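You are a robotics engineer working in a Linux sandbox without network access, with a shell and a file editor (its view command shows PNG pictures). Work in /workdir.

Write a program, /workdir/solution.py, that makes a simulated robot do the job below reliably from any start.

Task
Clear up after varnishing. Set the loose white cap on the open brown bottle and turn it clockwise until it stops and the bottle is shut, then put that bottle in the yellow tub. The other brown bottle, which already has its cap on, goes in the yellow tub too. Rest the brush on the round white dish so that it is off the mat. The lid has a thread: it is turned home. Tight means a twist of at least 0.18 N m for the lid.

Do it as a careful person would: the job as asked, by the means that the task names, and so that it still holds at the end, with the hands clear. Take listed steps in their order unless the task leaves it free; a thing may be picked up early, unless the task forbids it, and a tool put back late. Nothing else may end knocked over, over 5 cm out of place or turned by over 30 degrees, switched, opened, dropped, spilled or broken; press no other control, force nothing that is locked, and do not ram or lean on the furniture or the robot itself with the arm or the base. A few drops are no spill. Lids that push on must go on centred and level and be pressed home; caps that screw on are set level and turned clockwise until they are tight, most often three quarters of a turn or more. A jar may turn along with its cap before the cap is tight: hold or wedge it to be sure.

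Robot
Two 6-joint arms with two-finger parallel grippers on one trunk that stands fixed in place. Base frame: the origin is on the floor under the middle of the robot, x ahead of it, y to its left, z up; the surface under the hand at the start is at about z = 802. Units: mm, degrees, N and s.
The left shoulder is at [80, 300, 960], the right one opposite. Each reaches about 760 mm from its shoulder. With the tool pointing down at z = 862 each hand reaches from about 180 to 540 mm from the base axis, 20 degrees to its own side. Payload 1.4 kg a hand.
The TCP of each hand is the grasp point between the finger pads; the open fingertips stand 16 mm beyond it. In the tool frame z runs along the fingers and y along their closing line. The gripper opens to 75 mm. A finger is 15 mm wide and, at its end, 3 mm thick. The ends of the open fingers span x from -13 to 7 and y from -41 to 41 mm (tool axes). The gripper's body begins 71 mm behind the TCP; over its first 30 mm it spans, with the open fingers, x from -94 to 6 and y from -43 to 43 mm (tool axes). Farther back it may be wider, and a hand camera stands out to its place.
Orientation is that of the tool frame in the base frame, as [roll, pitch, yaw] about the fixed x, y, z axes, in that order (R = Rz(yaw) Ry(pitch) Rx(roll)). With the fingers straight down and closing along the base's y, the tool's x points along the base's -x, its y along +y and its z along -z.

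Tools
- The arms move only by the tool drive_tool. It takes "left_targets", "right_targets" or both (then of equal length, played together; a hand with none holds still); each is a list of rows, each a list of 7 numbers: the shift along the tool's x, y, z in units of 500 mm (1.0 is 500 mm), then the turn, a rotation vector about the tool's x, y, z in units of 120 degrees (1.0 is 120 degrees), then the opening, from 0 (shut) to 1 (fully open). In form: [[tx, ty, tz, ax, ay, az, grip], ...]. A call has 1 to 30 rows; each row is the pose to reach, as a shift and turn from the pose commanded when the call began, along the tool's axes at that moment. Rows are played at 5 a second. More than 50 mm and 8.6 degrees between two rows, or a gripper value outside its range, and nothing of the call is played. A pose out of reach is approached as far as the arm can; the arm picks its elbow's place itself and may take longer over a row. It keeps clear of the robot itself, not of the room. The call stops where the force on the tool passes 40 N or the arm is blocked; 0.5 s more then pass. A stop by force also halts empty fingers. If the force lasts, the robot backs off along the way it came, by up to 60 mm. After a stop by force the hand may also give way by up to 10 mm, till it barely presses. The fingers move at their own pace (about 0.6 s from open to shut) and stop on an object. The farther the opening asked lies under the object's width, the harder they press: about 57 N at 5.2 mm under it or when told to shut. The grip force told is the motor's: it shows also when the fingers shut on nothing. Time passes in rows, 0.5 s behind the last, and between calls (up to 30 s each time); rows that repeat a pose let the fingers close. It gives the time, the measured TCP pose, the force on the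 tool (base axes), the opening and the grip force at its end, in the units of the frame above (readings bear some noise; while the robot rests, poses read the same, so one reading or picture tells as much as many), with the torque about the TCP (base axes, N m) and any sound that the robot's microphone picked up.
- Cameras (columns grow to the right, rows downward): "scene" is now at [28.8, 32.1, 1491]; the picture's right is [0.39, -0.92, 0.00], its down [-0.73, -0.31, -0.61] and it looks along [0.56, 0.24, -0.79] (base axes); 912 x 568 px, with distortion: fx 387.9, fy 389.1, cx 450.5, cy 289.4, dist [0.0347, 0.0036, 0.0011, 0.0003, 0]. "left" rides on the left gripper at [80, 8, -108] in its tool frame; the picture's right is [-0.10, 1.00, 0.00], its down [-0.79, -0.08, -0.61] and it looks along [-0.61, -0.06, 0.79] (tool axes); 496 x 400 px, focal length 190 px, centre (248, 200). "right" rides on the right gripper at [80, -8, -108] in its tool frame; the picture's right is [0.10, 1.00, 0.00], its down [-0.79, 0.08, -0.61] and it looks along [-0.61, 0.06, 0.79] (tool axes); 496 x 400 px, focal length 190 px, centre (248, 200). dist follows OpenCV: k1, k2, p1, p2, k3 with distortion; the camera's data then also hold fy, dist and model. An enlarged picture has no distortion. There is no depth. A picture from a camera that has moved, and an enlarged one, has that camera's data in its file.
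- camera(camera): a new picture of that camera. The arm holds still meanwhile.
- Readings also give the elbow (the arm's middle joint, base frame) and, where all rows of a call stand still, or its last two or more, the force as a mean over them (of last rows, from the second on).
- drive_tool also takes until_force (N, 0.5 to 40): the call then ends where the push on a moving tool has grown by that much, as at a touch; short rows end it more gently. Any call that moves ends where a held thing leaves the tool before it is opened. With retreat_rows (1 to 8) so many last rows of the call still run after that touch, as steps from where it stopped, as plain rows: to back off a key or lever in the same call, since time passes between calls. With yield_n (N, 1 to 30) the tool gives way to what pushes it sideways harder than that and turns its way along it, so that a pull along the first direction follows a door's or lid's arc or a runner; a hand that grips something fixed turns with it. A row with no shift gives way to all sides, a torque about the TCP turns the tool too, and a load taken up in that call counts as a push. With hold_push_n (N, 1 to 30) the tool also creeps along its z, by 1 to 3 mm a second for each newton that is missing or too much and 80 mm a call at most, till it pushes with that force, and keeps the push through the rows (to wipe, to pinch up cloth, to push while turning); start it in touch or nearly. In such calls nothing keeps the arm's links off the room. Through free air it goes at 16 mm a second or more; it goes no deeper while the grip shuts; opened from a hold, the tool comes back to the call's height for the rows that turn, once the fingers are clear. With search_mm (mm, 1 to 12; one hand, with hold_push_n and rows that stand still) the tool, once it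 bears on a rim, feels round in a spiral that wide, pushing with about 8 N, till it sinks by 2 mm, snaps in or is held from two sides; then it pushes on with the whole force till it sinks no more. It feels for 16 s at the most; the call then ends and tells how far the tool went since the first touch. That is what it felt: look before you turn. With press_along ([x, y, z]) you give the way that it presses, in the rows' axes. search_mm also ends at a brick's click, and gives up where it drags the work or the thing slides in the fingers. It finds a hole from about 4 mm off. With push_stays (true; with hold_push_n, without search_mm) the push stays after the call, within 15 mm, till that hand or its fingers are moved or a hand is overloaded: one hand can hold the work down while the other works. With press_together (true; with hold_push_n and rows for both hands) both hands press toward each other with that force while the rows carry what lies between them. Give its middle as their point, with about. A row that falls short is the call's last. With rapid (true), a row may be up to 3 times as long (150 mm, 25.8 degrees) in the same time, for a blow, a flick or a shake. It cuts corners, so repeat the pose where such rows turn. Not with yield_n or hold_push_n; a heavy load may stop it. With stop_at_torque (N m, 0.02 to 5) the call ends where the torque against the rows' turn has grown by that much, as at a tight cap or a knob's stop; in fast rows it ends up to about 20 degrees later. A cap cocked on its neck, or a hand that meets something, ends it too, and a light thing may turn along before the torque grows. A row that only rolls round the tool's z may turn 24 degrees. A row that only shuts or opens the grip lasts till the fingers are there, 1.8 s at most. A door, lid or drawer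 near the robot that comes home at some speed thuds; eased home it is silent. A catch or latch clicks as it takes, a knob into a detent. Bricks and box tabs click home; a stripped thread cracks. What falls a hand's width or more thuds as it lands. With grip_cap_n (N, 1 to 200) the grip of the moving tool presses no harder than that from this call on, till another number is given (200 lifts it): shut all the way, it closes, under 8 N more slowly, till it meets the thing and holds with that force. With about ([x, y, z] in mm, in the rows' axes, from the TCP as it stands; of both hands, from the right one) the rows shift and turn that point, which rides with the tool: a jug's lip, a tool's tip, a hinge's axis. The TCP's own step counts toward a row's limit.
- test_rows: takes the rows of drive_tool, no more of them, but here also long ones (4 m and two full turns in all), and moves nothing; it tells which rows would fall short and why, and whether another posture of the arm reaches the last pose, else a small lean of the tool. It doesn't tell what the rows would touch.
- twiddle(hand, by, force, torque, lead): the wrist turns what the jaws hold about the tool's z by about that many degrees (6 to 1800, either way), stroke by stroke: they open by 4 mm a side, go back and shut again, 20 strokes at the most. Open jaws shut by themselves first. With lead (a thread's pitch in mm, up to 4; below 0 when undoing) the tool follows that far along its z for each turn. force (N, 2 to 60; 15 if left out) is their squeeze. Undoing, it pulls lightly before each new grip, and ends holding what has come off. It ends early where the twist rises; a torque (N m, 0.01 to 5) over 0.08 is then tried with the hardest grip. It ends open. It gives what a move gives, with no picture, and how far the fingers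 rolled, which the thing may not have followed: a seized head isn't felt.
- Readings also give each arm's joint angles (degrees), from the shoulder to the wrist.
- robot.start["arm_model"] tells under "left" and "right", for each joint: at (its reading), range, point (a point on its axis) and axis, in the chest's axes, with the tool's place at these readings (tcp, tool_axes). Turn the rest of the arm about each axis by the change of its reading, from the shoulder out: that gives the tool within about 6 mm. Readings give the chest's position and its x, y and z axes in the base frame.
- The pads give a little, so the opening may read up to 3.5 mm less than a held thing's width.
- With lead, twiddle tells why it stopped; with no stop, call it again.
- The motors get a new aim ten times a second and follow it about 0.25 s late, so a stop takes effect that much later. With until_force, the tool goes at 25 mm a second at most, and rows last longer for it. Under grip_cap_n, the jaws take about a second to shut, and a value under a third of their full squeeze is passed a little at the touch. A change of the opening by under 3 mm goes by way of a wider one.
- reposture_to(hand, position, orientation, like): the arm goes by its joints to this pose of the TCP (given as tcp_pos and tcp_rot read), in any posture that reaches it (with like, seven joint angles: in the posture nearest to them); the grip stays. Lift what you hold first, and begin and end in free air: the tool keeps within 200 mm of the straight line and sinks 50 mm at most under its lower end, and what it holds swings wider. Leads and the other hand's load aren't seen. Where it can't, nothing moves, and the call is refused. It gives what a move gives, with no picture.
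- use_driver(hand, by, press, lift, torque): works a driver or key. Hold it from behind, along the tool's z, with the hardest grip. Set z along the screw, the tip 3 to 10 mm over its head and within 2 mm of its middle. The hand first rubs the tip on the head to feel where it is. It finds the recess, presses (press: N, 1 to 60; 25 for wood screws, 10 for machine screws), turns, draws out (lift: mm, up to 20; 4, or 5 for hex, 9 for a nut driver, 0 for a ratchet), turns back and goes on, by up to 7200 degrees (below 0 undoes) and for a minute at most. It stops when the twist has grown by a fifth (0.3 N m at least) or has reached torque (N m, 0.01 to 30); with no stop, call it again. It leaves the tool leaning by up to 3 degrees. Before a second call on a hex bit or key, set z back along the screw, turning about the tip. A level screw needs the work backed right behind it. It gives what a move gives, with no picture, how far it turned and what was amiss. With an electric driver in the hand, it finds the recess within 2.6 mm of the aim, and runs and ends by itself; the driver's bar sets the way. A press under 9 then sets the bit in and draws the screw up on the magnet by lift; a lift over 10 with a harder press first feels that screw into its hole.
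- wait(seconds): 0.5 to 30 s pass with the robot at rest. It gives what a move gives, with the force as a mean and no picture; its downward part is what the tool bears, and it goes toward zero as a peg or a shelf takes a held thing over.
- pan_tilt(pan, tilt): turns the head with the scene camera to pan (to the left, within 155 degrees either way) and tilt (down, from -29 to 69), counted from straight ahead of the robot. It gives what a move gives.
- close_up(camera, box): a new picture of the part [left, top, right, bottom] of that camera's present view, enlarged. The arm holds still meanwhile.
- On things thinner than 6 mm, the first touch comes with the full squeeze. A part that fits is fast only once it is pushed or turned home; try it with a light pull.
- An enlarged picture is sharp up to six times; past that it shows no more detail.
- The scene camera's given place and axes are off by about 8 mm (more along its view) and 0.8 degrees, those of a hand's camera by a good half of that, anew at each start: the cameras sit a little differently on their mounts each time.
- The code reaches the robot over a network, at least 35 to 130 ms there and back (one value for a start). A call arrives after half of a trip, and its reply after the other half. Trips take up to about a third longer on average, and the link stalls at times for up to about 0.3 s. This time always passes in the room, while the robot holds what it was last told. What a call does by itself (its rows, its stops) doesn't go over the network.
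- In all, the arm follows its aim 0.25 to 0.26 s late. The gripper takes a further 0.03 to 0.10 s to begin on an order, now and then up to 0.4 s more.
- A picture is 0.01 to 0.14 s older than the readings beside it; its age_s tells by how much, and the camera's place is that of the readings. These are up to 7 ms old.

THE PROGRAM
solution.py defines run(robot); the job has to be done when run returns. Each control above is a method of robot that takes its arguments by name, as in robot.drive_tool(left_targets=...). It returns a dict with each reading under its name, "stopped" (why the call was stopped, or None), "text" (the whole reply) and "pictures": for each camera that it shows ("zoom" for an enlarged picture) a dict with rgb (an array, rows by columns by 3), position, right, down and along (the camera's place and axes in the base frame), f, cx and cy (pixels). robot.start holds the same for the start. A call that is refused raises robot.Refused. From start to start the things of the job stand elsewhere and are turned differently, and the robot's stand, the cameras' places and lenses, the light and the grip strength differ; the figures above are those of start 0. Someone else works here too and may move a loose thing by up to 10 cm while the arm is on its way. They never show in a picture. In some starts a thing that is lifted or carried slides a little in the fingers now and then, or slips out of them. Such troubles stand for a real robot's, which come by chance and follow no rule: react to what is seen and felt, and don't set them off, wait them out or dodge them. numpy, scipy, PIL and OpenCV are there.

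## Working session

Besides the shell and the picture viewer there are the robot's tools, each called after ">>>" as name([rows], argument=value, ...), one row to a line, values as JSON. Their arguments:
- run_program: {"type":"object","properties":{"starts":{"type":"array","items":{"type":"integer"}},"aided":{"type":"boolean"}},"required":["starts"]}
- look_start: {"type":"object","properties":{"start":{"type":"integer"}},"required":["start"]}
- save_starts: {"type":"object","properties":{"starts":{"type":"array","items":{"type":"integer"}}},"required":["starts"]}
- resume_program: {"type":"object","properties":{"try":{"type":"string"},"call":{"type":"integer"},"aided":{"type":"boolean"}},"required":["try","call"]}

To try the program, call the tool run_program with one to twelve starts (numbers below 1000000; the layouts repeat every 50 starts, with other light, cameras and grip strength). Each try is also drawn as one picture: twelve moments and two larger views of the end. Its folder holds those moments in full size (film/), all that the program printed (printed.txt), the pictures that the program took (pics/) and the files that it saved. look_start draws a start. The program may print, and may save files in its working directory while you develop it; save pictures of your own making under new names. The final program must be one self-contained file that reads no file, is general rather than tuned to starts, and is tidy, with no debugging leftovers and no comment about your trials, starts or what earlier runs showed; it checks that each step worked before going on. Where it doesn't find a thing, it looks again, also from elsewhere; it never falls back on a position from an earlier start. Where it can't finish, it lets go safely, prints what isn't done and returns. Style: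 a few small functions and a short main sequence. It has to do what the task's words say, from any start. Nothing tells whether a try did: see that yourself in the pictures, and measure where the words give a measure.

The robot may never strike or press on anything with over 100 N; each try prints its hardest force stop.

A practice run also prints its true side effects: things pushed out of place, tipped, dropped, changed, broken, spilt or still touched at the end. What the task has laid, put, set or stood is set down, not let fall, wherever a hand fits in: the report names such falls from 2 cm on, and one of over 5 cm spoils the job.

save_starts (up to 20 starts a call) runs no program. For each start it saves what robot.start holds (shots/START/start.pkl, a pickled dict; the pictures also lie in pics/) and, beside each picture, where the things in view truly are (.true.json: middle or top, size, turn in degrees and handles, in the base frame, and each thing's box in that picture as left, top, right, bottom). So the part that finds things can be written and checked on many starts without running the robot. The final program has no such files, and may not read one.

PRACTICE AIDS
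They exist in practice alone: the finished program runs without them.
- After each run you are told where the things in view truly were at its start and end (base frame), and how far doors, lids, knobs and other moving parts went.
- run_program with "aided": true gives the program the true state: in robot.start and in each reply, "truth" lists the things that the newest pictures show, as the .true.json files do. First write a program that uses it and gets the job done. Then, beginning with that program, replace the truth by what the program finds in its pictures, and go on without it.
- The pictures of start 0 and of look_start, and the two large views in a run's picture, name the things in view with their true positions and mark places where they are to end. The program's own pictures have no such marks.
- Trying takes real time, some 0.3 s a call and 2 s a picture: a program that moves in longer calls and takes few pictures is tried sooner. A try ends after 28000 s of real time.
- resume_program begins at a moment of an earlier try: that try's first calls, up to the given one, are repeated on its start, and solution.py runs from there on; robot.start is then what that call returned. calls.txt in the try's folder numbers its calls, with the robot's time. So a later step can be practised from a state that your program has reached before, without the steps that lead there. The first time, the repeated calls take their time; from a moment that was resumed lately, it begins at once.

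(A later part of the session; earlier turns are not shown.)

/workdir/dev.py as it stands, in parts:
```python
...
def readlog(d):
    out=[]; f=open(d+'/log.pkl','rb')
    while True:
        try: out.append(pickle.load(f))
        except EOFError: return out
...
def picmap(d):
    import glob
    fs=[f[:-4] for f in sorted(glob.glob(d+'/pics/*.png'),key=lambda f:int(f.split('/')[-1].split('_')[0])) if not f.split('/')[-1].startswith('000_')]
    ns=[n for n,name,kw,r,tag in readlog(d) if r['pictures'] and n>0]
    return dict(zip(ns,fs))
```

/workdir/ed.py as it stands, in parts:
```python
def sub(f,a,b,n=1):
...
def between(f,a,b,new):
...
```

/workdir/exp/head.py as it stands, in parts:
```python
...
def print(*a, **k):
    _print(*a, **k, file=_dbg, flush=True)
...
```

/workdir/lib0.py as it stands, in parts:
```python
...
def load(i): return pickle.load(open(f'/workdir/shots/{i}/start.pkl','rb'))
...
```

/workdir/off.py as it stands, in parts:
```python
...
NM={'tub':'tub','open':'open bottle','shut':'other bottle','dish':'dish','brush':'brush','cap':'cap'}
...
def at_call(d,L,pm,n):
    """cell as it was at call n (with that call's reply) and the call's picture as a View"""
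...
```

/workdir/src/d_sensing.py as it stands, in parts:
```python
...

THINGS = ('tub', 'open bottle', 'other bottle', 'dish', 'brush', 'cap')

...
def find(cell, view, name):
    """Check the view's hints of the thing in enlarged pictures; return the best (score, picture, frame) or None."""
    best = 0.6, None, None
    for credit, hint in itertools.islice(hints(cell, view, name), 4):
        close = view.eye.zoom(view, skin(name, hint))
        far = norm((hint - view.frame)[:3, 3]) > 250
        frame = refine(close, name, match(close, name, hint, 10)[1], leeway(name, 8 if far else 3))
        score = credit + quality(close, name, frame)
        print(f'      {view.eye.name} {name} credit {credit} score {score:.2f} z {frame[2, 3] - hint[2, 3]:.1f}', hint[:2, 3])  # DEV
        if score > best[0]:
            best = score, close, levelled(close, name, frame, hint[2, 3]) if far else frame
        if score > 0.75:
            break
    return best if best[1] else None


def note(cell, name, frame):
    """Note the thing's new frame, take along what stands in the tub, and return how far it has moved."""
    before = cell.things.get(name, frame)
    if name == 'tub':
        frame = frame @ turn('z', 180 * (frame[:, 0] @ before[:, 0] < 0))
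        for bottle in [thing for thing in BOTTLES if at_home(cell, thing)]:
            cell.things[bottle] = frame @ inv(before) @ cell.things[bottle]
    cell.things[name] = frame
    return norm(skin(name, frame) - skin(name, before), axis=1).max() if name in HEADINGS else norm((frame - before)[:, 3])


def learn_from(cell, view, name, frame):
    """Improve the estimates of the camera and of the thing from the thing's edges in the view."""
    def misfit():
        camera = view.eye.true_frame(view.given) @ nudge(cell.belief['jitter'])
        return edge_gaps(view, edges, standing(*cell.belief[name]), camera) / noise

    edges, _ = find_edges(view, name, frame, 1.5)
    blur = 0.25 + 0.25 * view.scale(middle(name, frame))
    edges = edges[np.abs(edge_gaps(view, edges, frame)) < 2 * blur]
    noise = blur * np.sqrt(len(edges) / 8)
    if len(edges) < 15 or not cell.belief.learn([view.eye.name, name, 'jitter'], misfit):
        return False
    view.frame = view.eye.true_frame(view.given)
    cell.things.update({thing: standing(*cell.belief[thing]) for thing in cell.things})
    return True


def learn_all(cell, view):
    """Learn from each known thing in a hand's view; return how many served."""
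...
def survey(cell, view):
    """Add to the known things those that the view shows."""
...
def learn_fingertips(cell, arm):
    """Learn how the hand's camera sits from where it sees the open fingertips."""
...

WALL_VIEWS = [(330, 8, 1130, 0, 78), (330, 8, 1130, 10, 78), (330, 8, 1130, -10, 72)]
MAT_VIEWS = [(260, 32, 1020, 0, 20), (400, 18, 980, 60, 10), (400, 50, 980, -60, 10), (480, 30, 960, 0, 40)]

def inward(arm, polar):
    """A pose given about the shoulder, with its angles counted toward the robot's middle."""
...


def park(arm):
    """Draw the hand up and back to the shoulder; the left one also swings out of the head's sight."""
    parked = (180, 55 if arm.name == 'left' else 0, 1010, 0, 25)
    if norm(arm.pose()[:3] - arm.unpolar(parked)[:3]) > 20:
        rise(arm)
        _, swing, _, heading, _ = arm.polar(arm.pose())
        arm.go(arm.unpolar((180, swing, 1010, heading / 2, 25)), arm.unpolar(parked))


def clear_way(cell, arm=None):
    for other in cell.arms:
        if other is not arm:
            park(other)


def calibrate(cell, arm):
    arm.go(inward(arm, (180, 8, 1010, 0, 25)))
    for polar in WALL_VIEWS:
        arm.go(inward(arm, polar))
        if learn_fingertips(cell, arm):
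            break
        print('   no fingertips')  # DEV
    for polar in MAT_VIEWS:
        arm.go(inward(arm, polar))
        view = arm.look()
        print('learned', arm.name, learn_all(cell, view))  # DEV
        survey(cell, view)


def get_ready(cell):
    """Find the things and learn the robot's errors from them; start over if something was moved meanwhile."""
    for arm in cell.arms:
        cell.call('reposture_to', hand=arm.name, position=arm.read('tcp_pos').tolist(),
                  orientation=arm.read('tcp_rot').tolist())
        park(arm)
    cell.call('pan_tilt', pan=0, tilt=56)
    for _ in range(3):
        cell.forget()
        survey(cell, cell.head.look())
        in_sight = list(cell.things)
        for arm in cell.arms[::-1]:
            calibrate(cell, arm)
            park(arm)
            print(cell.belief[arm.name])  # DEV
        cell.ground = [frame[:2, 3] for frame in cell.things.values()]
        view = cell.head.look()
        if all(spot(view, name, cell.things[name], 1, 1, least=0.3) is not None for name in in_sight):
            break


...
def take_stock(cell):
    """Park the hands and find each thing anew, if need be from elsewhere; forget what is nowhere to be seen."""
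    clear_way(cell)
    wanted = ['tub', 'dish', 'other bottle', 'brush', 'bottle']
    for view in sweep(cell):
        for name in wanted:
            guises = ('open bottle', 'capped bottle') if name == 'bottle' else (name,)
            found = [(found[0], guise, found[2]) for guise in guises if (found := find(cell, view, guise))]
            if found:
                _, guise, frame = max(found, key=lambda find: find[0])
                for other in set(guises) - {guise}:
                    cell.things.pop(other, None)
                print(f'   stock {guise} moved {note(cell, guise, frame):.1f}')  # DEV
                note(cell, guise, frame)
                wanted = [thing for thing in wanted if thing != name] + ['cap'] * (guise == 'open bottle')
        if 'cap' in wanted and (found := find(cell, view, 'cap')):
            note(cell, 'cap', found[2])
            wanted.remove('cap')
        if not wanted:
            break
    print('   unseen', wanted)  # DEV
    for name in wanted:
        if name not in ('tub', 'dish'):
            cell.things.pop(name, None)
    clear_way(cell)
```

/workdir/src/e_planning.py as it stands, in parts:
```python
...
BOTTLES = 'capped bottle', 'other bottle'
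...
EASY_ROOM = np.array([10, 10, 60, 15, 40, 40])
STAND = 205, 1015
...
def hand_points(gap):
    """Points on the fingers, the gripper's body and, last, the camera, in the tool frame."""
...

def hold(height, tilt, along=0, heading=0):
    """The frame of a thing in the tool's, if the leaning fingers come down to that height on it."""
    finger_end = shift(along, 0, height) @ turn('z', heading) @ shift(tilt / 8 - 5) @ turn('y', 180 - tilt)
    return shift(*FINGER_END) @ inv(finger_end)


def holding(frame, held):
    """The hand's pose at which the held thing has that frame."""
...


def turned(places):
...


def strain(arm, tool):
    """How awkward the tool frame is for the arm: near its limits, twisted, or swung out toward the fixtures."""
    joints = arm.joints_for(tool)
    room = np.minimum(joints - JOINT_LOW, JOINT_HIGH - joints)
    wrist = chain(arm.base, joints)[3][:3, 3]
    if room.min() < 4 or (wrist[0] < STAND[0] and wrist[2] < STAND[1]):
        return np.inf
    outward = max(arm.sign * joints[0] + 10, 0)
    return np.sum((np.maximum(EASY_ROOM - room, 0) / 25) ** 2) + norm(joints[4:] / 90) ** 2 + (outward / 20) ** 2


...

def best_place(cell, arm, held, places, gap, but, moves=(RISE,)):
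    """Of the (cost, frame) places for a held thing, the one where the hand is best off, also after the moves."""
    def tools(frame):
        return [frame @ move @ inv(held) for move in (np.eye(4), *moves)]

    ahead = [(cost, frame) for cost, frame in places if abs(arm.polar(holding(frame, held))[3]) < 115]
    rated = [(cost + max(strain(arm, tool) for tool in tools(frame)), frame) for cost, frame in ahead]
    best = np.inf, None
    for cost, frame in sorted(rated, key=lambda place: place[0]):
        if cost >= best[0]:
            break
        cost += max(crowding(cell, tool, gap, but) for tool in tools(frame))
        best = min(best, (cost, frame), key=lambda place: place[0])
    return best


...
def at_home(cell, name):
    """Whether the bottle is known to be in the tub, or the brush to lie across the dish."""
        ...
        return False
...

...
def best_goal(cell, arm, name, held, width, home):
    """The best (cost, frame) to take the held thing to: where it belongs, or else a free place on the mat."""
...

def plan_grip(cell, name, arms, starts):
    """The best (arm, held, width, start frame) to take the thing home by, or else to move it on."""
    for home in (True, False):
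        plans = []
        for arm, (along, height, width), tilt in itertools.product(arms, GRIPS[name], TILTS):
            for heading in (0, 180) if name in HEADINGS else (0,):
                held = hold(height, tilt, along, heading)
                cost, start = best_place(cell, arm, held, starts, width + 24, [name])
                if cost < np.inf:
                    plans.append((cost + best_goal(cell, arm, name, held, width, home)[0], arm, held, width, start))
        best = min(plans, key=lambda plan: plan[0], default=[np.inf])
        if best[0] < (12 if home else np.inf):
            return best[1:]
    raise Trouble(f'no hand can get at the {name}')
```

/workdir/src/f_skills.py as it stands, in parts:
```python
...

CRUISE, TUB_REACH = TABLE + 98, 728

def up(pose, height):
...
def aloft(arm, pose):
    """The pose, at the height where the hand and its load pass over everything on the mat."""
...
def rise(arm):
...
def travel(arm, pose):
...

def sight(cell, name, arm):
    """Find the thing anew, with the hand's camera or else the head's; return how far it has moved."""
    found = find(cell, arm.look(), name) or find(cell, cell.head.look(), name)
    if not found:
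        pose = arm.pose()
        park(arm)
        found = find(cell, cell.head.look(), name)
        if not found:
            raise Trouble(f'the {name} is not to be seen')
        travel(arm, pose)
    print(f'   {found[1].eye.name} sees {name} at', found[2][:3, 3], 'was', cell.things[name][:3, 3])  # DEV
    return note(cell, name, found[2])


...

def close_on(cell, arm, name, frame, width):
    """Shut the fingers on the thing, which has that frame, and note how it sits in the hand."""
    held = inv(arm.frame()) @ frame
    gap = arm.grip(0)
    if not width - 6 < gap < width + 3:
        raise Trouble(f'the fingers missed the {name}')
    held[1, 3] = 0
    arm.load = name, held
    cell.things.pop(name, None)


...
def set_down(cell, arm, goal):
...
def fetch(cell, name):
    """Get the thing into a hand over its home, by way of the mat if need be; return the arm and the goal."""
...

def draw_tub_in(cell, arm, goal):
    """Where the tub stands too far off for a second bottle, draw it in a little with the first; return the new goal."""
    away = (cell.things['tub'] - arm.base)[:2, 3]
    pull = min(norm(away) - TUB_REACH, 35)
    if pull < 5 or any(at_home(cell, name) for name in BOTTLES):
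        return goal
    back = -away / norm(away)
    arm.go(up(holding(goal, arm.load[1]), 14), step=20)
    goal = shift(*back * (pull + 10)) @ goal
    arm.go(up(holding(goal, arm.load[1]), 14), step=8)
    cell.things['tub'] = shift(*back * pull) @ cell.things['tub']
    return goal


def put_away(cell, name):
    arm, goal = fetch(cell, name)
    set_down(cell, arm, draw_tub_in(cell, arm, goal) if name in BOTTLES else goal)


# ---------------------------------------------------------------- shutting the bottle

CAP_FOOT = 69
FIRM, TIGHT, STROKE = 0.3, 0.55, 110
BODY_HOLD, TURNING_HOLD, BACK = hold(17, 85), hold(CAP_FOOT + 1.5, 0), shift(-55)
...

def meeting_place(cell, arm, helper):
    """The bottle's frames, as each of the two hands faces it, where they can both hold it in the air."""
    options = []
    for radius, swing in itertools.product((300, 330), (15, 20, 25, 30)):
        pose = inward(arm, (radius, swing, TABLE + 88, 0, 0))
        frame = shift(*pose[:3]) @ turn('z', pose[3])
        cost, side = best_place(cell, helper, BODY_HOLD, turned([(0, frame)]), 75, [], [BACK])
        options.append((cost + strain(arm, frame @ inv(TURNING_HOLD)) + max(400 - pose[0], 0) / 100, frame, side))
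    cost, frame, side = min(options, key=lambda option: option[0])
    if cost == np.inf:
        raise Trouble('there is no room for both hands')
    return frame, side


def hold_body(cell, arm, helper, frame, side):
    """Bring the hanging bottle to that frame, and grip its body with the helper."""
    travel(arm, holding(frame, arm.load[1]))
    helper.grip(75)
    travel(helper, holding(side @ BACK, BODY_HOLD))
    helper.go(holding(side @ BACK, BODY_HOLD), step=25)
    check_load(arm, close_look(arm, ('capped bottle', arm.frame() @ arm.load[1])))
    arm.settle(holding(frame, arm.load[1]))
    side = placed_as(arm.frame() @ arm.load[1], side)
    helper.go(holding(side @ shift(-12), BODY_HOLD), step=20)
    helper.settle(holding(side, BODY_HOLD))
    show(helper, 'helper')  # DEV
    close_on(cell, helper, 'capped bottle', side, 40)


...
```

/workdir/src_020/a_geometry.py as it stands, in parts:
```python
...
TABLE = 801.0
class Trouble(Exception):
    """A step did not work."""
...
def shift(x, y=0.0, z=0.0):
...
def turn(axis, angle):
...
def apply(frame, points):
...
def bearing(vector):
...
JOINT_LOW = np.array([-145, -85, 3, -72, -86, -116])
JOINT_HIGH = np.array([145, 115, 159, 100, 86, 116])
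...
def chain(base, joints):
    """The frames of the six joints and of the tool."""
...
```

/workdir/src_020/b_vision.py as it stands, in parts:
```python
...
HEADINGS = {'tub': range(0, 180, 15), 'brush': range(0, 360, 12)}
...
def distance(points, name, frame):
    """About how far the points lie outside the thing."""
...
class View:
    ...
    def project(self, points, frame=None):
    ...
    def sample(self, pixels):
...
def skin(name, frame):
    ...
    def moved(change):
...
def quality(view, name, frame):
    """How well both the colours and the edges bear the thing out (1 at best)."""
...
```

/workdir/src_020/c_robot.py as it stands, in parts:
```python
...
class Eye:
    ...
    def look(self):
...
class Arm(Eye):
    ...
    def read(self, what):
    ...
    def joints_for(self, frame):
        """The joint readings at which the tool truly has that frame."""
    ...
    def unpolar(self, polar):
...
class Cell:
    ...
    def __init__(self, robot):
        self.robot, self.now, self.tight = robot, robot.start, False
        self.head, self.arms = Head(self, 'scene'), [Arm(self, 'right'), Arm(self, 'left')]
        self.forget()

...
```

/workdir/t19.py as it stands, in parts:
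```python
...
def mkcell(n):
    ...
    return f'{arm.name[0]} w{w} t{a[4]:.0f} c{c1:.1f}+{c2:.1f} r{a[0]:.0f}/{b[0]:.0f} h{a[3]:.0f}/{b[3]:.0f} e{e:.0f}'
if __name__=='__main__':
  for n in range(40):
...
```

View /workdir/runs/020_start39/film.png

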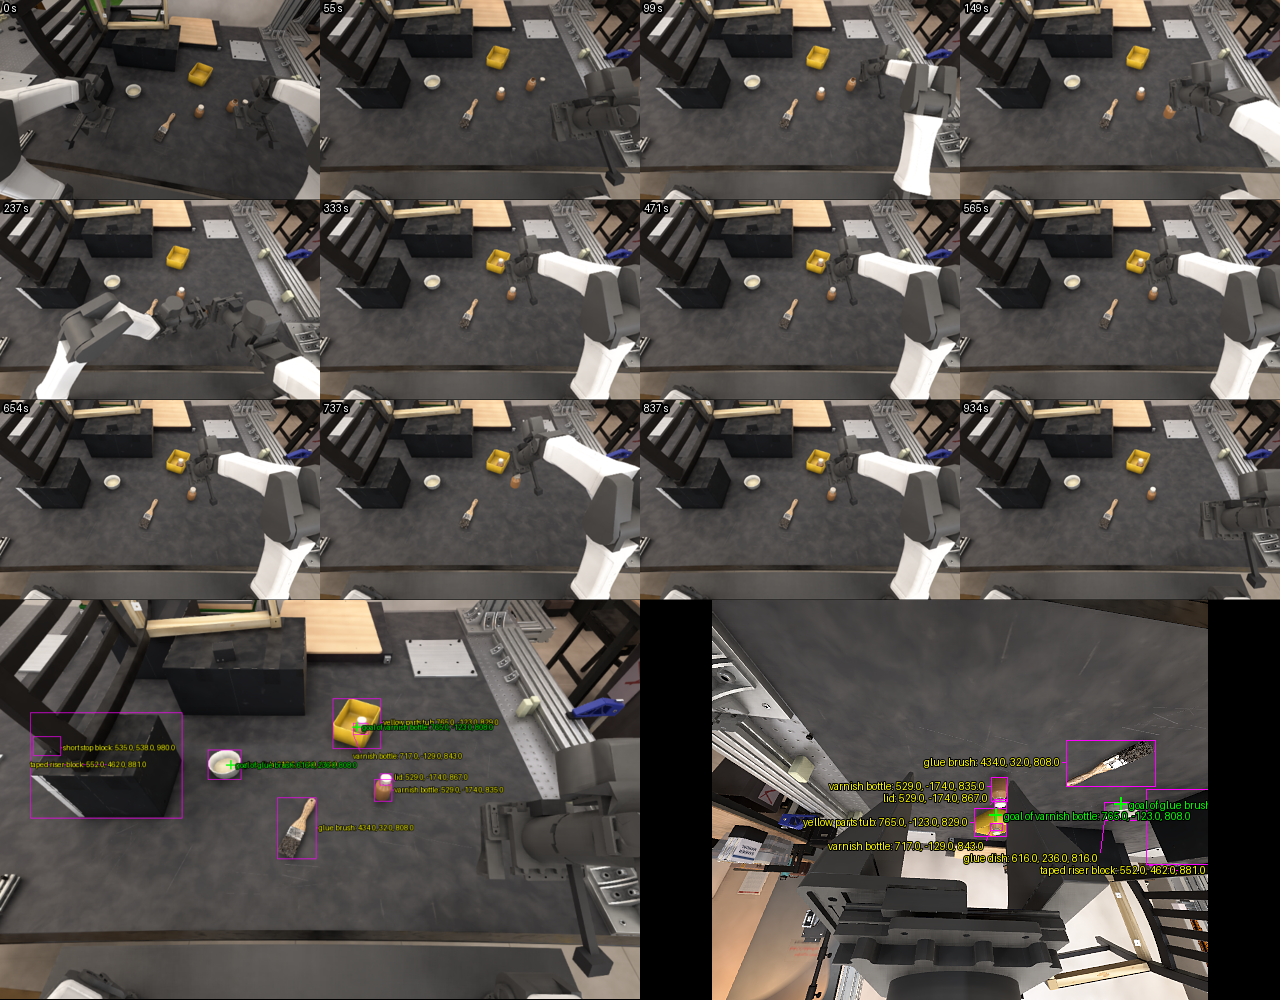

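```bash
cd /workdir && cat > p1.py <<'E'
from ed import *
# ---- parking and lanes
between('d_sensing.py','WALL_VIEWS =','MAT_VIEWS =','''WALL_VIEWS = [(330, 16, 1130, -8, 78), (330, 16, 1130, 2, 78), (330, 16, 1130, -18, 72)]
''')
between('d_sensing.py','def park(arm):','def clear_way','''def glide(arm, pose):
    """Move through the air; from the shoulder and back, swing inward to pass the fixtures beside the mat."""
    ends = [arm.polar(arm.pose()), arm.polar(pose)]
    swing = -arm.sign * max(20, *[-arm.sign * end[1] for end in ends])
    lane = [arm.unpolar([end[0], swing, *end[2:]]) for end in ends]
    arm.go(*lane * int((ends[0][0] < 200) != (ends[1][0] < 200)), pose)


def tucked(arm, swing):
    return arm.unpolar((180, swing, 1010, 0, 25))


def park(arm):
    """Draw the hand up and back to the shoulder; the left one also swings out of the head's sight."""
    parked = tucked(arm, 55 if arm.name == 'left' else 0)
    if norm(arm.pose()[:3] - parked[:3]) > 20:
        rise(arm)
        glide(arm, parked)


''')
between('d_sensing.py','def calibrate(cell, arm):','def get_ready','''def calibrate(cell, arm):
    for polar in WALL_VIEWS:
        glide(arm, inward(arm, polar))
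        if learn_fingertips(cell, arm):
            break
        print('   no fingertips')  # DEV
    for polar in MAT_VIEWS:
        glide(arm, inward(arm, polar))
        view = arm.look()
        print('learned', arm.name, learn_all(cell, view))  # DEV
        survey(cell, view)


''')
sub('d_sensing.py','''                  orientation=arm.read('tcp_rot').tolist())
        park(arm)
''','''                  orientation=arm.read('tcp_rot').tolist())
        rise(arm)
        arm.go(tucked(arm, arm.polar(arm.pose())[1]))
        park(arm)
''')
sub('d_sensing.py','''            arm.go(inward(arm, polar))
            yield''','''            glide(arm, inward(arm, polar))
            yield''')
between('d_sensing.py','def note(cell, name, frame):','def learn_from','''def apart(name, frame, other):
    """How far the thing has to move to get from one frame to the other."""
    if name not in HEADINGS:
        return norm((frame - other)[:, 3])
    return norm(skin(name, frame) - skin(name, other), axis=1).max()


def note(cell, name, frame):
    """Note the thing's new frame, and take along what stands in the tub."""
    if name == 'tub' and name in cell.things:
        for bottle in [thing for thing in BOTTLES if at_home(cell, thing)]:
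            cell.things[bottle] = frame @ inv(cell.things[name]) @ cell.things[bottle]
    cell.things[name] = frame


''')
sub('d_sensing.py','''        score = credit + quality(close, name, frame)
''','''        if name == 'tub' and frame[:, 0] @ cell.things.get(name, frame)[:, 0] < 0:
            frame = frame @ turn('z', 180)
        score = credit + quality(close, name, frame)
''')
sub('d_sensing.py',"""print(f'   stock {guise} moved {note(cell, guise, frame):.1f}')  # DEV""","""print(f'   stock {guise} moved {apart(guise, frame, cell.things.get(guise, frame)):.1f}')  # DEV""")
# ---- planning
sub('e_planning.py','''def hold(height''','''HAND_BULK = hand_points(50)


def hold(height''')
between('e_planning.py','def strain(arm, tool):','def best_place','''def tightness(room):
    return (max(22 - room, 0) / 8) ** 2


def right_limit(cell):
    """How far to the right the room is surely free, as the fixtures there keep some way from the things."""
    return min([-320] + [y - 80 for _, y in cell.ground + [frame[:2, 3] for frame in cell.things.values()]])


def strain(arm, tool):
    """How awkward the tool frame is for the arm: near its limits, twisted, or swung out toward the fixtures."""
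    joints = arm.joints_for(tool)
    room = np.minimum(joints - JOINT_LOW, JOINT_HIGH - joints)
    elbow, wrist = (link[:3, 3] for link in chain(arm.base, joints)[2:4])
    if room.min() < 4 or (wrist[0] < STAND[0] and wrist[2] < STAND[1]):
        return np.inf
    outward = max(arm.sign * joints[0] + 10, 0)
    rightmost = min(apply(tool, HAND_BULK)[:, 1].min(), min(wrist[1], (elbow[1] + wrist[1]) / 2) - 40)
    return (np.sum((np.maximum(EASY_ROOM - room, 0) / 25) ** 2) + norm(joints[4:] / 90) ** 2 + (outward / 20) ** 2
            + tightness(rightmost - right_limit(arm.cell)))


def clearance(cell, points, but):
    return min([distance(points, name, frame).min() for name, frame in cell.things.items() if name not in but] + [99])


def crowding(cell, tool, gap, but):
    """How near the hand comes to the things, and its camera to the mat (0 if it is well clear)."""
    points = apply(tool, hand_points(gap))
    room = min(clearance(cell, points, but), points[-24:, 2].min() - TABLE)
    return np.inf if room < 4 else tightness(room)


''')
# ---- skills
sub('f_skills.py','''    rise(arm)
    arm.go(aloft(arm, pose))
''','''    rise(arm)
    glide(arm, aloft(arm, pose))
''')
between('f_skills.py','def sight(cell, name, arm):','def close_on','''def glance(cell, name, arm):
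    """The thing's frame as the hand's camera or else the head's shows it, or None."""
    found = find(cell, arm.look(), name) or find(cell, cell.head.look(), name)
    if found: print(f'   {found[1].eye.name} sees {name} at', found[2][:3, 3], 'was', cell.things[name][:3, 3])  # DEV
    return found and found[2]


def sight(cell, name, arm):
    """The thing's frame; if the arm hides it, the arm goes out of the way for a look."""
    seen = glance(cell, name, arm)
    if seen is None:
        pose = arm.pose()
        park(arm)
        seen = glance(cell, name, arm)
        if seen is None:
            raise Trouble(f'the {name} is not to be seen')
        travel(arm, pose)
    return seen


def placed_as(frame, start):
    """The start frame, brought to where the round thing's frame is."""
    return shift(*(frame - start)[:3, 3]) @ start


def follow(cell, name, seen, frame):
    """Note where the thing was seen; return the frame that goes with it anew, or None if it is far from where it was."""
    before = cell.things[name]
    note(cell, name, seen)
    if apart(name, seen, before) < NEAR:
        return (seen if name in HEADINGS else placed_as(seen, before)) @ inv(before) @ frame
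    return None


def approach(cell, arm, name, frame, held, hover):
    """Come down to hover mm over the frame, which goes with the thing; return it anew, or None if that was moved."""
    for checked in (False, True):
        travel(arm, holding(frame, held))
        frame = follow(cell, name, sight(cell, name, arm), frame)
        if frame is None:
            return None
        arm.go(up(holding(frame, held), hover), step=25)
        seen = None if checked else glance(cell, name, arm)
        if seen is not None and apart(name, seen, cell.things[name]) < NEAR:
            return frame if name == 'brush' else follow(cell, name, seen, frame)
    return frame


''')
sub('f_skills.py','CRUISE, TUB_REACH = TABLE + 98, 728','CRUISE, NEAR, TUB_REACH = TABLE + 98, 12, 728')
between('f_skills.py','def draw_tub_in','# ---------------------------------------------------------------- shutting','''def draw_tub_in(cell, arm, goal):
    """Where the tub stands too far off for both bottles, draw it in a little with the first; return whether it did."""
    away = (cell.things['tub'] - arm.base)[:2, 3]
    pull = min(norm(away) - TUB_REACH, 35)
    if pull < 5 or cell.tub_drawn or any(at_home(cell, name) for name in BOTTLES):
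        return False
    back, cell.tub_drawn = -away / norm(away), True
    for way, step in ((0, 20), (pull + 10, 8), (pull + 2, 8)):
        arm.go(up(holding(shift(*back * way) @ goal, arm.load[1]), 14), step=step)
    cell.things['tub'] = shift(*back * pull) @ cell.things['tub']
    return True


def put_away(cell, name):
    arm, goal = fetch(cell, name)
    if name in BOTTLES and draw_tub_in(cell, arm, goal):
        arm, goal = fetch(cell, name)
    set_down(cell, arm, goal)


''')
sub('c_robot.py','self.robot, self.now, self.tight = robot, robot.start, False','self.robot, self.now, self.tight, self.tub_drawn = robot, robot.start, False, False')
between('f_skills.py','def meeting_place','def hold_body','''def meeting_place(cell, arm, helper):
    """The bottle's frames, as each of the two hands faces it, where they can both hold it in the air."""
    options = []
    for radius, swing in itertools.product((300, 330), (15, 20, 25, 30)):
        pose = inward(arm, (radius, swing, TABLE + 88, 0, 0))
        frame = shift(*pose[:3]) @ turn('z', pose[3])
        cost, side = best_place(cell, helper, BODY_HOLD, turned([(0, frame)]), 75, [], [BACK])
        cost += max(strain(arm, frame @ turn('z', 40 * arm.sign + part * STROKE) @ inv(TURNING_HOLD)) for part in (-0.6, 0.5))
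        options.append((cost + max(400 - pose[0], 0) / 100, frame, side))
    cost, frame, side = min(options, key=lambda option: option[0])
    if cost == np.inf:
        raise Trouble('there is no room for both hands')
    return frame, side


''')
E
python3 p1.py && cat > t35.py <<'E'
exec(open('t19.py').read().split('def plan')[0])
def go(cell,name,arms=None,starts=None):
    out=''
    for k in range(3):
        f=cell.things.get(name)
        st=starts or ([(0,f)] if name in HEADINGS else turned([(0,f)]))
        arm,held,w,start=plan_grip(cell,name,arms or cell.arms,st)
        c0=best_place(cell,arm,held,[(0,start)],w+24,[name])[0]
        cell.things.pop(name,None); starts=arms=None
        c,goal=best_goal(cell,arm,name,held,w,True)
        a=arm.polar(holding(start,held))
        if c<=15:
            away=(cell.things['tub']-arm.base)[:2,3]; pull=min(norm(away)-TUB_REACH,35)
            if name=='capped bottle' and pull>5:
                cell.things['tub']=shift(*-away/norm(away)*pull)@cell.things['tub']; out+=f'pull{pull:.0f} '
                c,goal=best_goal(cell,arm,name,held,w,True)
            b=arm.polar(holding(goal,held)); cell.things[name]=goal
            return out+f"{arm.name[0]} t{a[4]:.0f} c{c0:.1f}+{c:.1f} r{a[0]:.0f}/{b[0]:.0f} h{a[3]:.0f}/{b[3]:.0f} e{arm.joints_for(goal@inv(held))[2]:.0f}",arm
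        c,goal=best_goal(cell,arm,name,held,w,False); cell.things[name]=goal
        out+=f"{arm.name[0]}>({goal[0,3]:.0f},{goal[1,3]:.0f}) "
    return out+'FAIL',arm
def whole(cell):
    T=cell.things; out=[]
    cell.ground=[f[:2,3] for f in T.values()]
    try:
        s,arm=go(cell,'cap'); out.append(s); del T['cap'],T['open bottle']
        frame,side=meeting_place(cell,arm,cell.arms[1-cell.arms.index(arm)]); out.append(f"meet {frame[0,3]:.0f},{frame[1,3]:.0f} h{bearing(side[:,0]):.0f}")
        out.append(go(cell,'capped bottle',[arm],[(0,frame)])[0]); out.append(go(cell,'other bottle')[0]); out.append(go(cell,'brush')[0])
    except Trouble as e: out.append('TROUBLE '+str(e))
    return ' | '.join(out)
if __name__=='__main__':
  for n in map(int,sys.argv[1:]) if len(sys.argv)>1 else range(40):
    cell=mkcell(n); T=cell.things; t=time.time()
    if len(T)<6: print(n,'missing',set(NM.values())-set(T)); continue
    print(n,whole(cell),f'{time.time()-t:.0f}s',flush=True)
E
(python3 t35.py $(seq 0 19) > /tmp/a.txt &  python3 t35.py $(seq 20 39) > /tmp/b.txt; wait); cat /tmp/a.txt /tmp/b.txt
```

```text
0 r t44 c0.0+0.8 r554/538 h-3/38 e64 | meet 370,-187 h-85 | r>(450,60) l t50 c0.2+0.5 r451/577 h17/7 e71 | l t50 c1.0+0.5 r350/579 h55/-0 e72 | l t30 c1.8+1.1 r283/487 h44/32 e72 7s
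1 r t44 c0.5+0.7 r611/523 h7/48 e62 | meet 370,-187 h-85 | r>(540,-90) pull19 l t72 c0.2+1.4 r609/698 h-6/6 e50 | l t65 c0.0+3.8 r551/706 h-1/0 e36 | l t37 c1.1+0.2 r403/542 h76/16 e66 6s
2 r t37 c0.0+0.6 r535/436 h-1/35 e90 | meet 370,-187 h-85 | r>(450,-30) l t72 c0.6+1.1 r503/686 h26/0 e57 | r t65 c0.0+3.2 r547/700 h1/1 e40 | l t44 c0.9+0.0 r391/567 h-57/6 e70 8s
3 r t37 c0.1+0.5 r548/457 h-4/38 e83 | meet 379,-215 h-75 | r t58 c6.2+5.1 r322/687 h0/-2 e32 | l t65 c0.1+1.1 r528/680 h7/-3 e51 | l t50 c3.5+1.4 r461/648 h-39/7 e43 3s
4 r t44 c0.0+0.6 r496/516 h-6/49 e64 | meet 370,-187 h-85 | r t37 c2.0+7.0 r325/598 h0/-0 e35 | l t58 c1.0+1.4 r390/596 h-48/-33 e65 | l t44 c2.4+0.6 r296/599 h-78/0 e57 4s
5 r t10 c0.0+0.6 r422/316 h3/27 e95 | meet 370,-187 h-70 | r t37 c2.0+1.0 r325/556 h0/-5 e57 | l t37 c0.2+0.5 r393/512 h-2/-5 e75 | l t30 c1.0+0.1 r312/508 h60/3 e69 4s
6 r t37 c0.2+0.6 r515/491 h-16/45 e68 | meet 379,-215 h-75 | r t58 c1.6+0.6 r322/629 h0/-0 e63 | l t58 c0.0+0.6 r523/631 h-4/4 e63 | l t30 c0.1+0.1 r402/513 h-9/8 e67 4s
7 r t30 c0.0+0.8 r513/468 h5/41 e70 | meet 370,-187 h-85 | r>(480,-60) l t58 c0.0+0.8 r545/618 h-4/4 e68 | l t65 c0.5+1.7 r467/657 h-41/-17 e59 | l t44 c3.7+3.3 r310/640 h-90/6 e34 8s
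8 r t30 c0.1+0.4 r498/457 h25/45 e72 | meet 370,-187 h-85 | r>(450,0) l t58 c0.2+1.3 r485/607 h23/5 e72 | r t65 c0.0+1.6 r534/674 h-5/1 e54 | l t37 c3.0+1.0 r343/570 h92/9 e56 8s
9 r t30 c0.2+0.5 r537/411 h-4/39 e88 | meet 379,-215 h-75 | r t44 c0.9+3.7 r324/617 h0/7 e42 | r t65 c0.3+2.2 r496/654 h27/28 e53 | l t37 c0.4+0.3 r395/560 h-2/5 e61 4s
10 r t10 c1.1+0.7 r477/396 h5/15 e72 | meet 370,-187 h-85 | r t37 c2.0+4.2 r325/588 h0/-2 e42 | l t50 c0.3+0.8 r439/604 h24/-8 e61 | l t44 c1.7+0.1 r352/586 h15/-5 e62 5s
11 r t30 c1.6+3.8 r572/395 h7/-13 e98 | meet 370,-187 h-85 | r>(540,-210) l t72 c0.4+0.9 r691/690 h2/-11 e53 | r t65 c0.0+1.6 r545/680 h-6/3 e51 | l t44 c0.3+0.1 r428/560 h17/16 e71 7s
12 r t30 c0.1+0.5 r520/486 h-6/41 e63 | meet 370,-187 h-70 | r t44 c5.0+5.2 r324/627 h0/1 e37 | l t58 c0.1+0.7 r494/626 h-8/-8 e65 | l t30 c0.7+0.1 r343/521 h-59/10 e64 3s
13 r t44 c0.0+0.6 r586/445 h1/44 e90 | meet 370,-187 h-85 | r>(450,0) l t65 c0.4+0.5 r485/638 h-38/5 e69 | l t58 c0.1+1.2 r498/654 h-4/11 e51 | l t44 c3.0+1.3 r388/582 h89/16 e62 5s
14 r t20 c3.1+1.6 r522/417 h8/4 e79 | meet 370,-187 h-85 | r>(510,-120) pull10 l t72 c0.2+0.9 r607/692 h13/-7 e53 | r t65 c0.3+1.8 r492/681 h24/8 e50 | l t44 c0.6+0.7 r409/585 h11/9 e62 7s
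15 r t37 c0.4+0.9 r579/422 h6/22 e98 | meet 370,-187 h-85 | r>(510,-120) pull32 l t72 c0.2+1.4 r606/707 h-2/-2 e46 | r t65 c0.0+2.8 r555/706 h-6/-0 e36 | l t37 c0.2+0.2 r411/551 h13/4 e65 6s
16 r t37 c0.2+0.5 r539/465 h30/37 e81 | meet 370,-187 h-85 | r t44 c6.7+3.4 r324/614 h0/-1 e44 | l t44 c0.8+0.5 r356/562 h45/7 e68 | l t30 c2.3+0.4 r334/442 h33/43 e84 2s
17 r t30 c0.1+5.8 r503/359 h-25/-9 e107 | meet 370,-187 h-85 | r>(540,-210) l t72 c0.4+0.9 r691/673 h2/-7 e62 | r t72 c2.4+4.8 r494/708 h34/21 e38 | l t44 c1.2+0.3 r407/594 h-73/8 e58 6s
18 r t37 c0.0+0.5 r508/474 h6/48 e72 | meet 370,-187 h-85 | r t44 c6.7+3.2 r324/620 h0/-8 e40 | l t58 c1.1+0.7 r378/609 h55/-15 e70 | l t20 c0.1+0.7 r362/463 h1/9 e70 4s
19 r t37 c0.0+0.5 r540/452 h0/46 e80 | meet 370,-187 h-85 | r>(450,-30) l t72 c0.6+1.3 r503/699 h26/-5 e51 | r t72 c2.1+3.5 r548/725 h2/-3 e36 | l t44 c1.8+0.7 r336/608 h32/2 e53 5s
20 r t30 c0.7+2.7 r521/425 h-8/14 e89 | meet 379,-215 h-75 | r t58 c1.6+0.8 r322/639 h0/-2 e59 | r t65 c0.9+0.7 r429/657 h-39/-8 e61 | l t37 c0.1+0.0 r487/509 h-25/-5 e80 4s
21 r t30 c0.8+4.2 r440/355 h-72/-8 e108 | meet 370,-187 h-70 | r t44 c1.5+1.3 r324/596 h0/-4 e53 | l t58 c0.8+0.5 r407/611 h-50/3 e71 | l t44 c1.2+0.5 r345/596 h-71/1 e58 5s
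22 r t20 c0.0+0.5 r471/410 h-6/42 e78 | meet 370,-187 h-70 | r t44 c1.7+3.4 r324/609 h0/-7 e47 | l t65 c0.5+2.7 r462/702 h42/-3 e39 | l t44 c1.3+0.1 r354/584 h73/-6 e63 4s
23 r t20 c0.1+0.8 r477/337 h-5/43 e98 | meet 379,-215 h-75 | r t44 c0.9+1.1 r324/584 h0/1 e59 | r t50 c0.2+1.0 r447/588 h22/7 e68 | l t37 c1.1+0.1 r323/547 h-62/7 e66 4s
24 missing {'cap'}
25 r t30 c0.1+0.5 r526/404 h-4/35 e91 | meet 379,-215 h-75 | r t58 c6.2+4.8 r322/682 h0/-5 e36 | r t65 c0.3+2.3 r488/699 h-35/-10 e39 | l t37 c0.9+0.2 r497/461 h-64/15 e94 4s
26 r t37 c1.1+1.1 r524/454 h-4/15 e90 | meet 379,-215 h-75 | r t50 c0.9+1.0 r323/605 h0/5 e60 | r t65 c1.0+1.3 r419/637 h-50/26 e62 | r t44 c0.9+0.0 r490/549 h67/-7 e76 4s
27 r t20 c0.1+0.7 r487/345 h-1/38 e96 | meet 370,-187 h-85 | r t37 c2.0+2.9 r325/583 h0/-4 e44 | r t58 c0.1+0.9 r504/596 h-2/17 e74 | l t44 c1.9+0.2 r316/592 h-57/6 e60 5s
28 r t20 c0.2+0.6 r468/368 h-0/33 e91 | meet 379,-215 h-75 | r t50 c0.9+1.2 r323/620 h0/-7 e54 | r t58 c0.7+0.5 r420/620 h41/-0 e68 | l t44 c1.0+0.2 r438/592 h71/2 e60 4s
29 r t44 c0.0+0.5 r568/491 h5/38 e80 | meet 370,-187 h-85 | r>(450,0) l t50 c0.0+1.4 r485/595 h-8/5 e64 | l t65 c1.1+3.7 r411/654 h47/39 e42 | l t44 c2.3+0.7 r437/584 h-62/9 e63 9s
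30 r t20 c0.4+0.7 r468/356 h2/32 e94 | meet 379,-215 h-75 | r t37 c0.1+1.2 r325/511 h0/-2 e75 | l t58 c0.0+1.3 r507/629 h2/-7 e63 | l t44 c0.9+0.0 r406/554 h65/8 e74 4s
31 r t44 c0.9+3.5 r603/452 h-29/2 e101 | meet 370,-187 h-85 | r>(480,-60) l t65 c0.0+1.2 r545/614 h-4/-18 e75 | r t65 c0.0+1.5 r597/674 h6/-6 e54 | l t37 c1.6+0.1 r398/544 h82/6 e67 8s
32 l t44 c0.3+0.5 r604/466 h-6/38 e88 | meet 379,215 h75 | l t44 c0.4+0.7 r324/568 h0/2 e65 | r t65 c0.0+1.0 r563/666 h-7/-4 e58 | l t30 c0.1+0.9 r413/507 h-1/20 e68 4s
33 r t20 c0.0+0.7 r474/343 h4/51 e95 | meet 370,-187 h-85 | r>(360,-90) l t58 c0.2+0.6 r485/613 h23/-4 e69 | l t65 c0.9+0.6 r433/636 h39/17 e67 | l t10 c0.5+0.4 r324/415 h-64/-18 e71 8s
34 r t10 c0.0+1.0 r424/274 h7/53 e105 | meet 370,-187 h-70 | r t37 c2.0+3.1 r325/580 h0/-4 e46 | l t58 c0.7+0.7 r417/606 h-46/-11 e72 | l t37 c0.2+0.1 r414/553 h22/6 e64 4s
35 r t10 c1.6+0.3 r355/391 h-90/37 e73 | meet 370,-187 h-85 | r t30 c0.0+2.5 r326/549 h0/-7 e45 | l t44 c0.8+0.6 r347/566 h-55/-10 e66 | l t20 c1.0+0.1 r279/466 h37/6 e68 4s
36 r t37 c1.6+1.3 r518/401 h-25/34 e100 | meet 379,-215 h-75 | r t44 c0.4+0.7 r324/563 h0/-10 e67 | r t44 c0.1+0.7 r436/573 h5/-2 e64 | l t37 c0.5+0.0 r388/531 h47/5 e72 4s
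37 r t10 c0.0+1.5 r413/304 h-5/-5 e98 | meet 370,-187 h-85 | r t37 c2.0+1.8 r325/574 h0/4 e49 | l t44 c0.9+0.5 r344/561 h55/0 e69 | l t20 c2.2+0.1 r230/471 h-79/5 e67 3s
38 r t10 c1.4+3.4 r422/374 h-6/5 e79 | meet 379,-215 h-60 | r t30 c0.0+0.7 r326/466 h0/2 e79 | r t37 c0.1+0.8 r408/496 h2/25 e77 | l t10 c0.2+0.0 r297/417 h-6/-8 e71 3s
39 r t44 c3.4+1.2 r585/522 h21/28 e75 | meet 379,-215 h-75 | pull32 r t72 c3.5+1.4 r321/703 h0/5 e48 | r t72 c2.4+4.9 r493/721 h-37/10 e36 | l t37 c0.1+0.1 r436/550 h14/7 e65 2s
```

```bash
cd /workdir && cat > t38.py <<'E'
exec(open('t19.py').read().split('def plan')[0])
def mat_edge(view):
    places = np.mgrid[550:850:10, -100:-700:-5, TABLE:TABLE + 1].T[0]
    grey = np.median(view.sample(view.project(places))[..., 1], axis=1)
    return places[:,0,1], grey
for d in sorted(glob.glob('runs/020_*')):
    n=int(d.split('start')[1]); L=dev.readlog(d); pm=dev.picmap(d)
    k=next(i for i,l in enumerate(L) if l[1]=='camera')
    cell,view=at_call(d,L,pm,k)
    y,g=mat_edge(view)
    sp=[v for kk,v in mkcell(n).tr.items() if 'spacer' in kk]
    e=y[np.argmax(g>1.5)]
    print(n,'true',sp[0]['centre'][1]+66 if sp else None,'found',e,'max before',g[y>e+10].max().round(2),'after',g[(y<=e+10)&(y>e-50)].round(1))
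E
python3 t38.py
```

```text
1 true -420.0 found -415.0 max before 1.07 after [1.  1.1 2.  2.4 2.2 2.3 2.3 2.3 2.2 2.1 2.2 2.2]
14 true -270.0 found -275.0 max before 0.99 after [1.  1.1 2.1 2.1 2.1 2.1 2.1 2.1 2.  1.9 2.1 2.1]
2 true -420.0 found -420.0 max before 1.08 after [1.  1.  1.6 2.2 2.1 2.1 2.2 2.2 2.2 2.1 2.1 2.1]
24 true -420.0 found -185.0 max before 1.31 after [1.4 1.4 1.6 1.7 1.6 1.6 1.5 1.5 1.4 1.4 1.3 1.3]
32 true -370.0 found -390.0 max before 1.12 after [1.1 1.2 2.1 2.2 2.2 2.3 2.3 2.2 2.2 2.1 2.2 2.2]
39 true -570.0 found -115.0 max before 1.1 after [1.1 1.1 1.5 1.6 1.7 1.9 1.6 1.3 1.1 1.1 1.1 1.1]
4 true -420.0 found -420.0 max before 1.06 after [1.  1.1 2.1 2.2 2.  2.2 2.2 2.2 2.1 2.  2.1 2.1]
5 true -420.0 found -435.0 max before 1.1 after [1.  1.  1.6 2.  2.  2.  2.  2.  2.  1.9 2.  2. ]
6 true -420.0 found -455.0 max before 1.25 after [1.1 1.4 2.5 2.5 2.4 2.6 2.6 2.5 2.5 2.3 2.5 2.5]
7 true -420.0 found -420.0 max before 1.09 after [1.  1.  1.6 2.1 2.  2.1 2.1 2.1 2.1 2.  2.1 2.1]
8 true -470.0 found -490.0 max before 1.08 after [1.  1.1 2.  2.4 2.2 2.3 2.5 2.5 2.4 2.2 2.3 2.3]
9 true -470.0 found -465.0 max before 1.11 after [1.  1.3 2.  2.  2.  2.1 2.1 2.  2.  2.  2.  2. ]
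```

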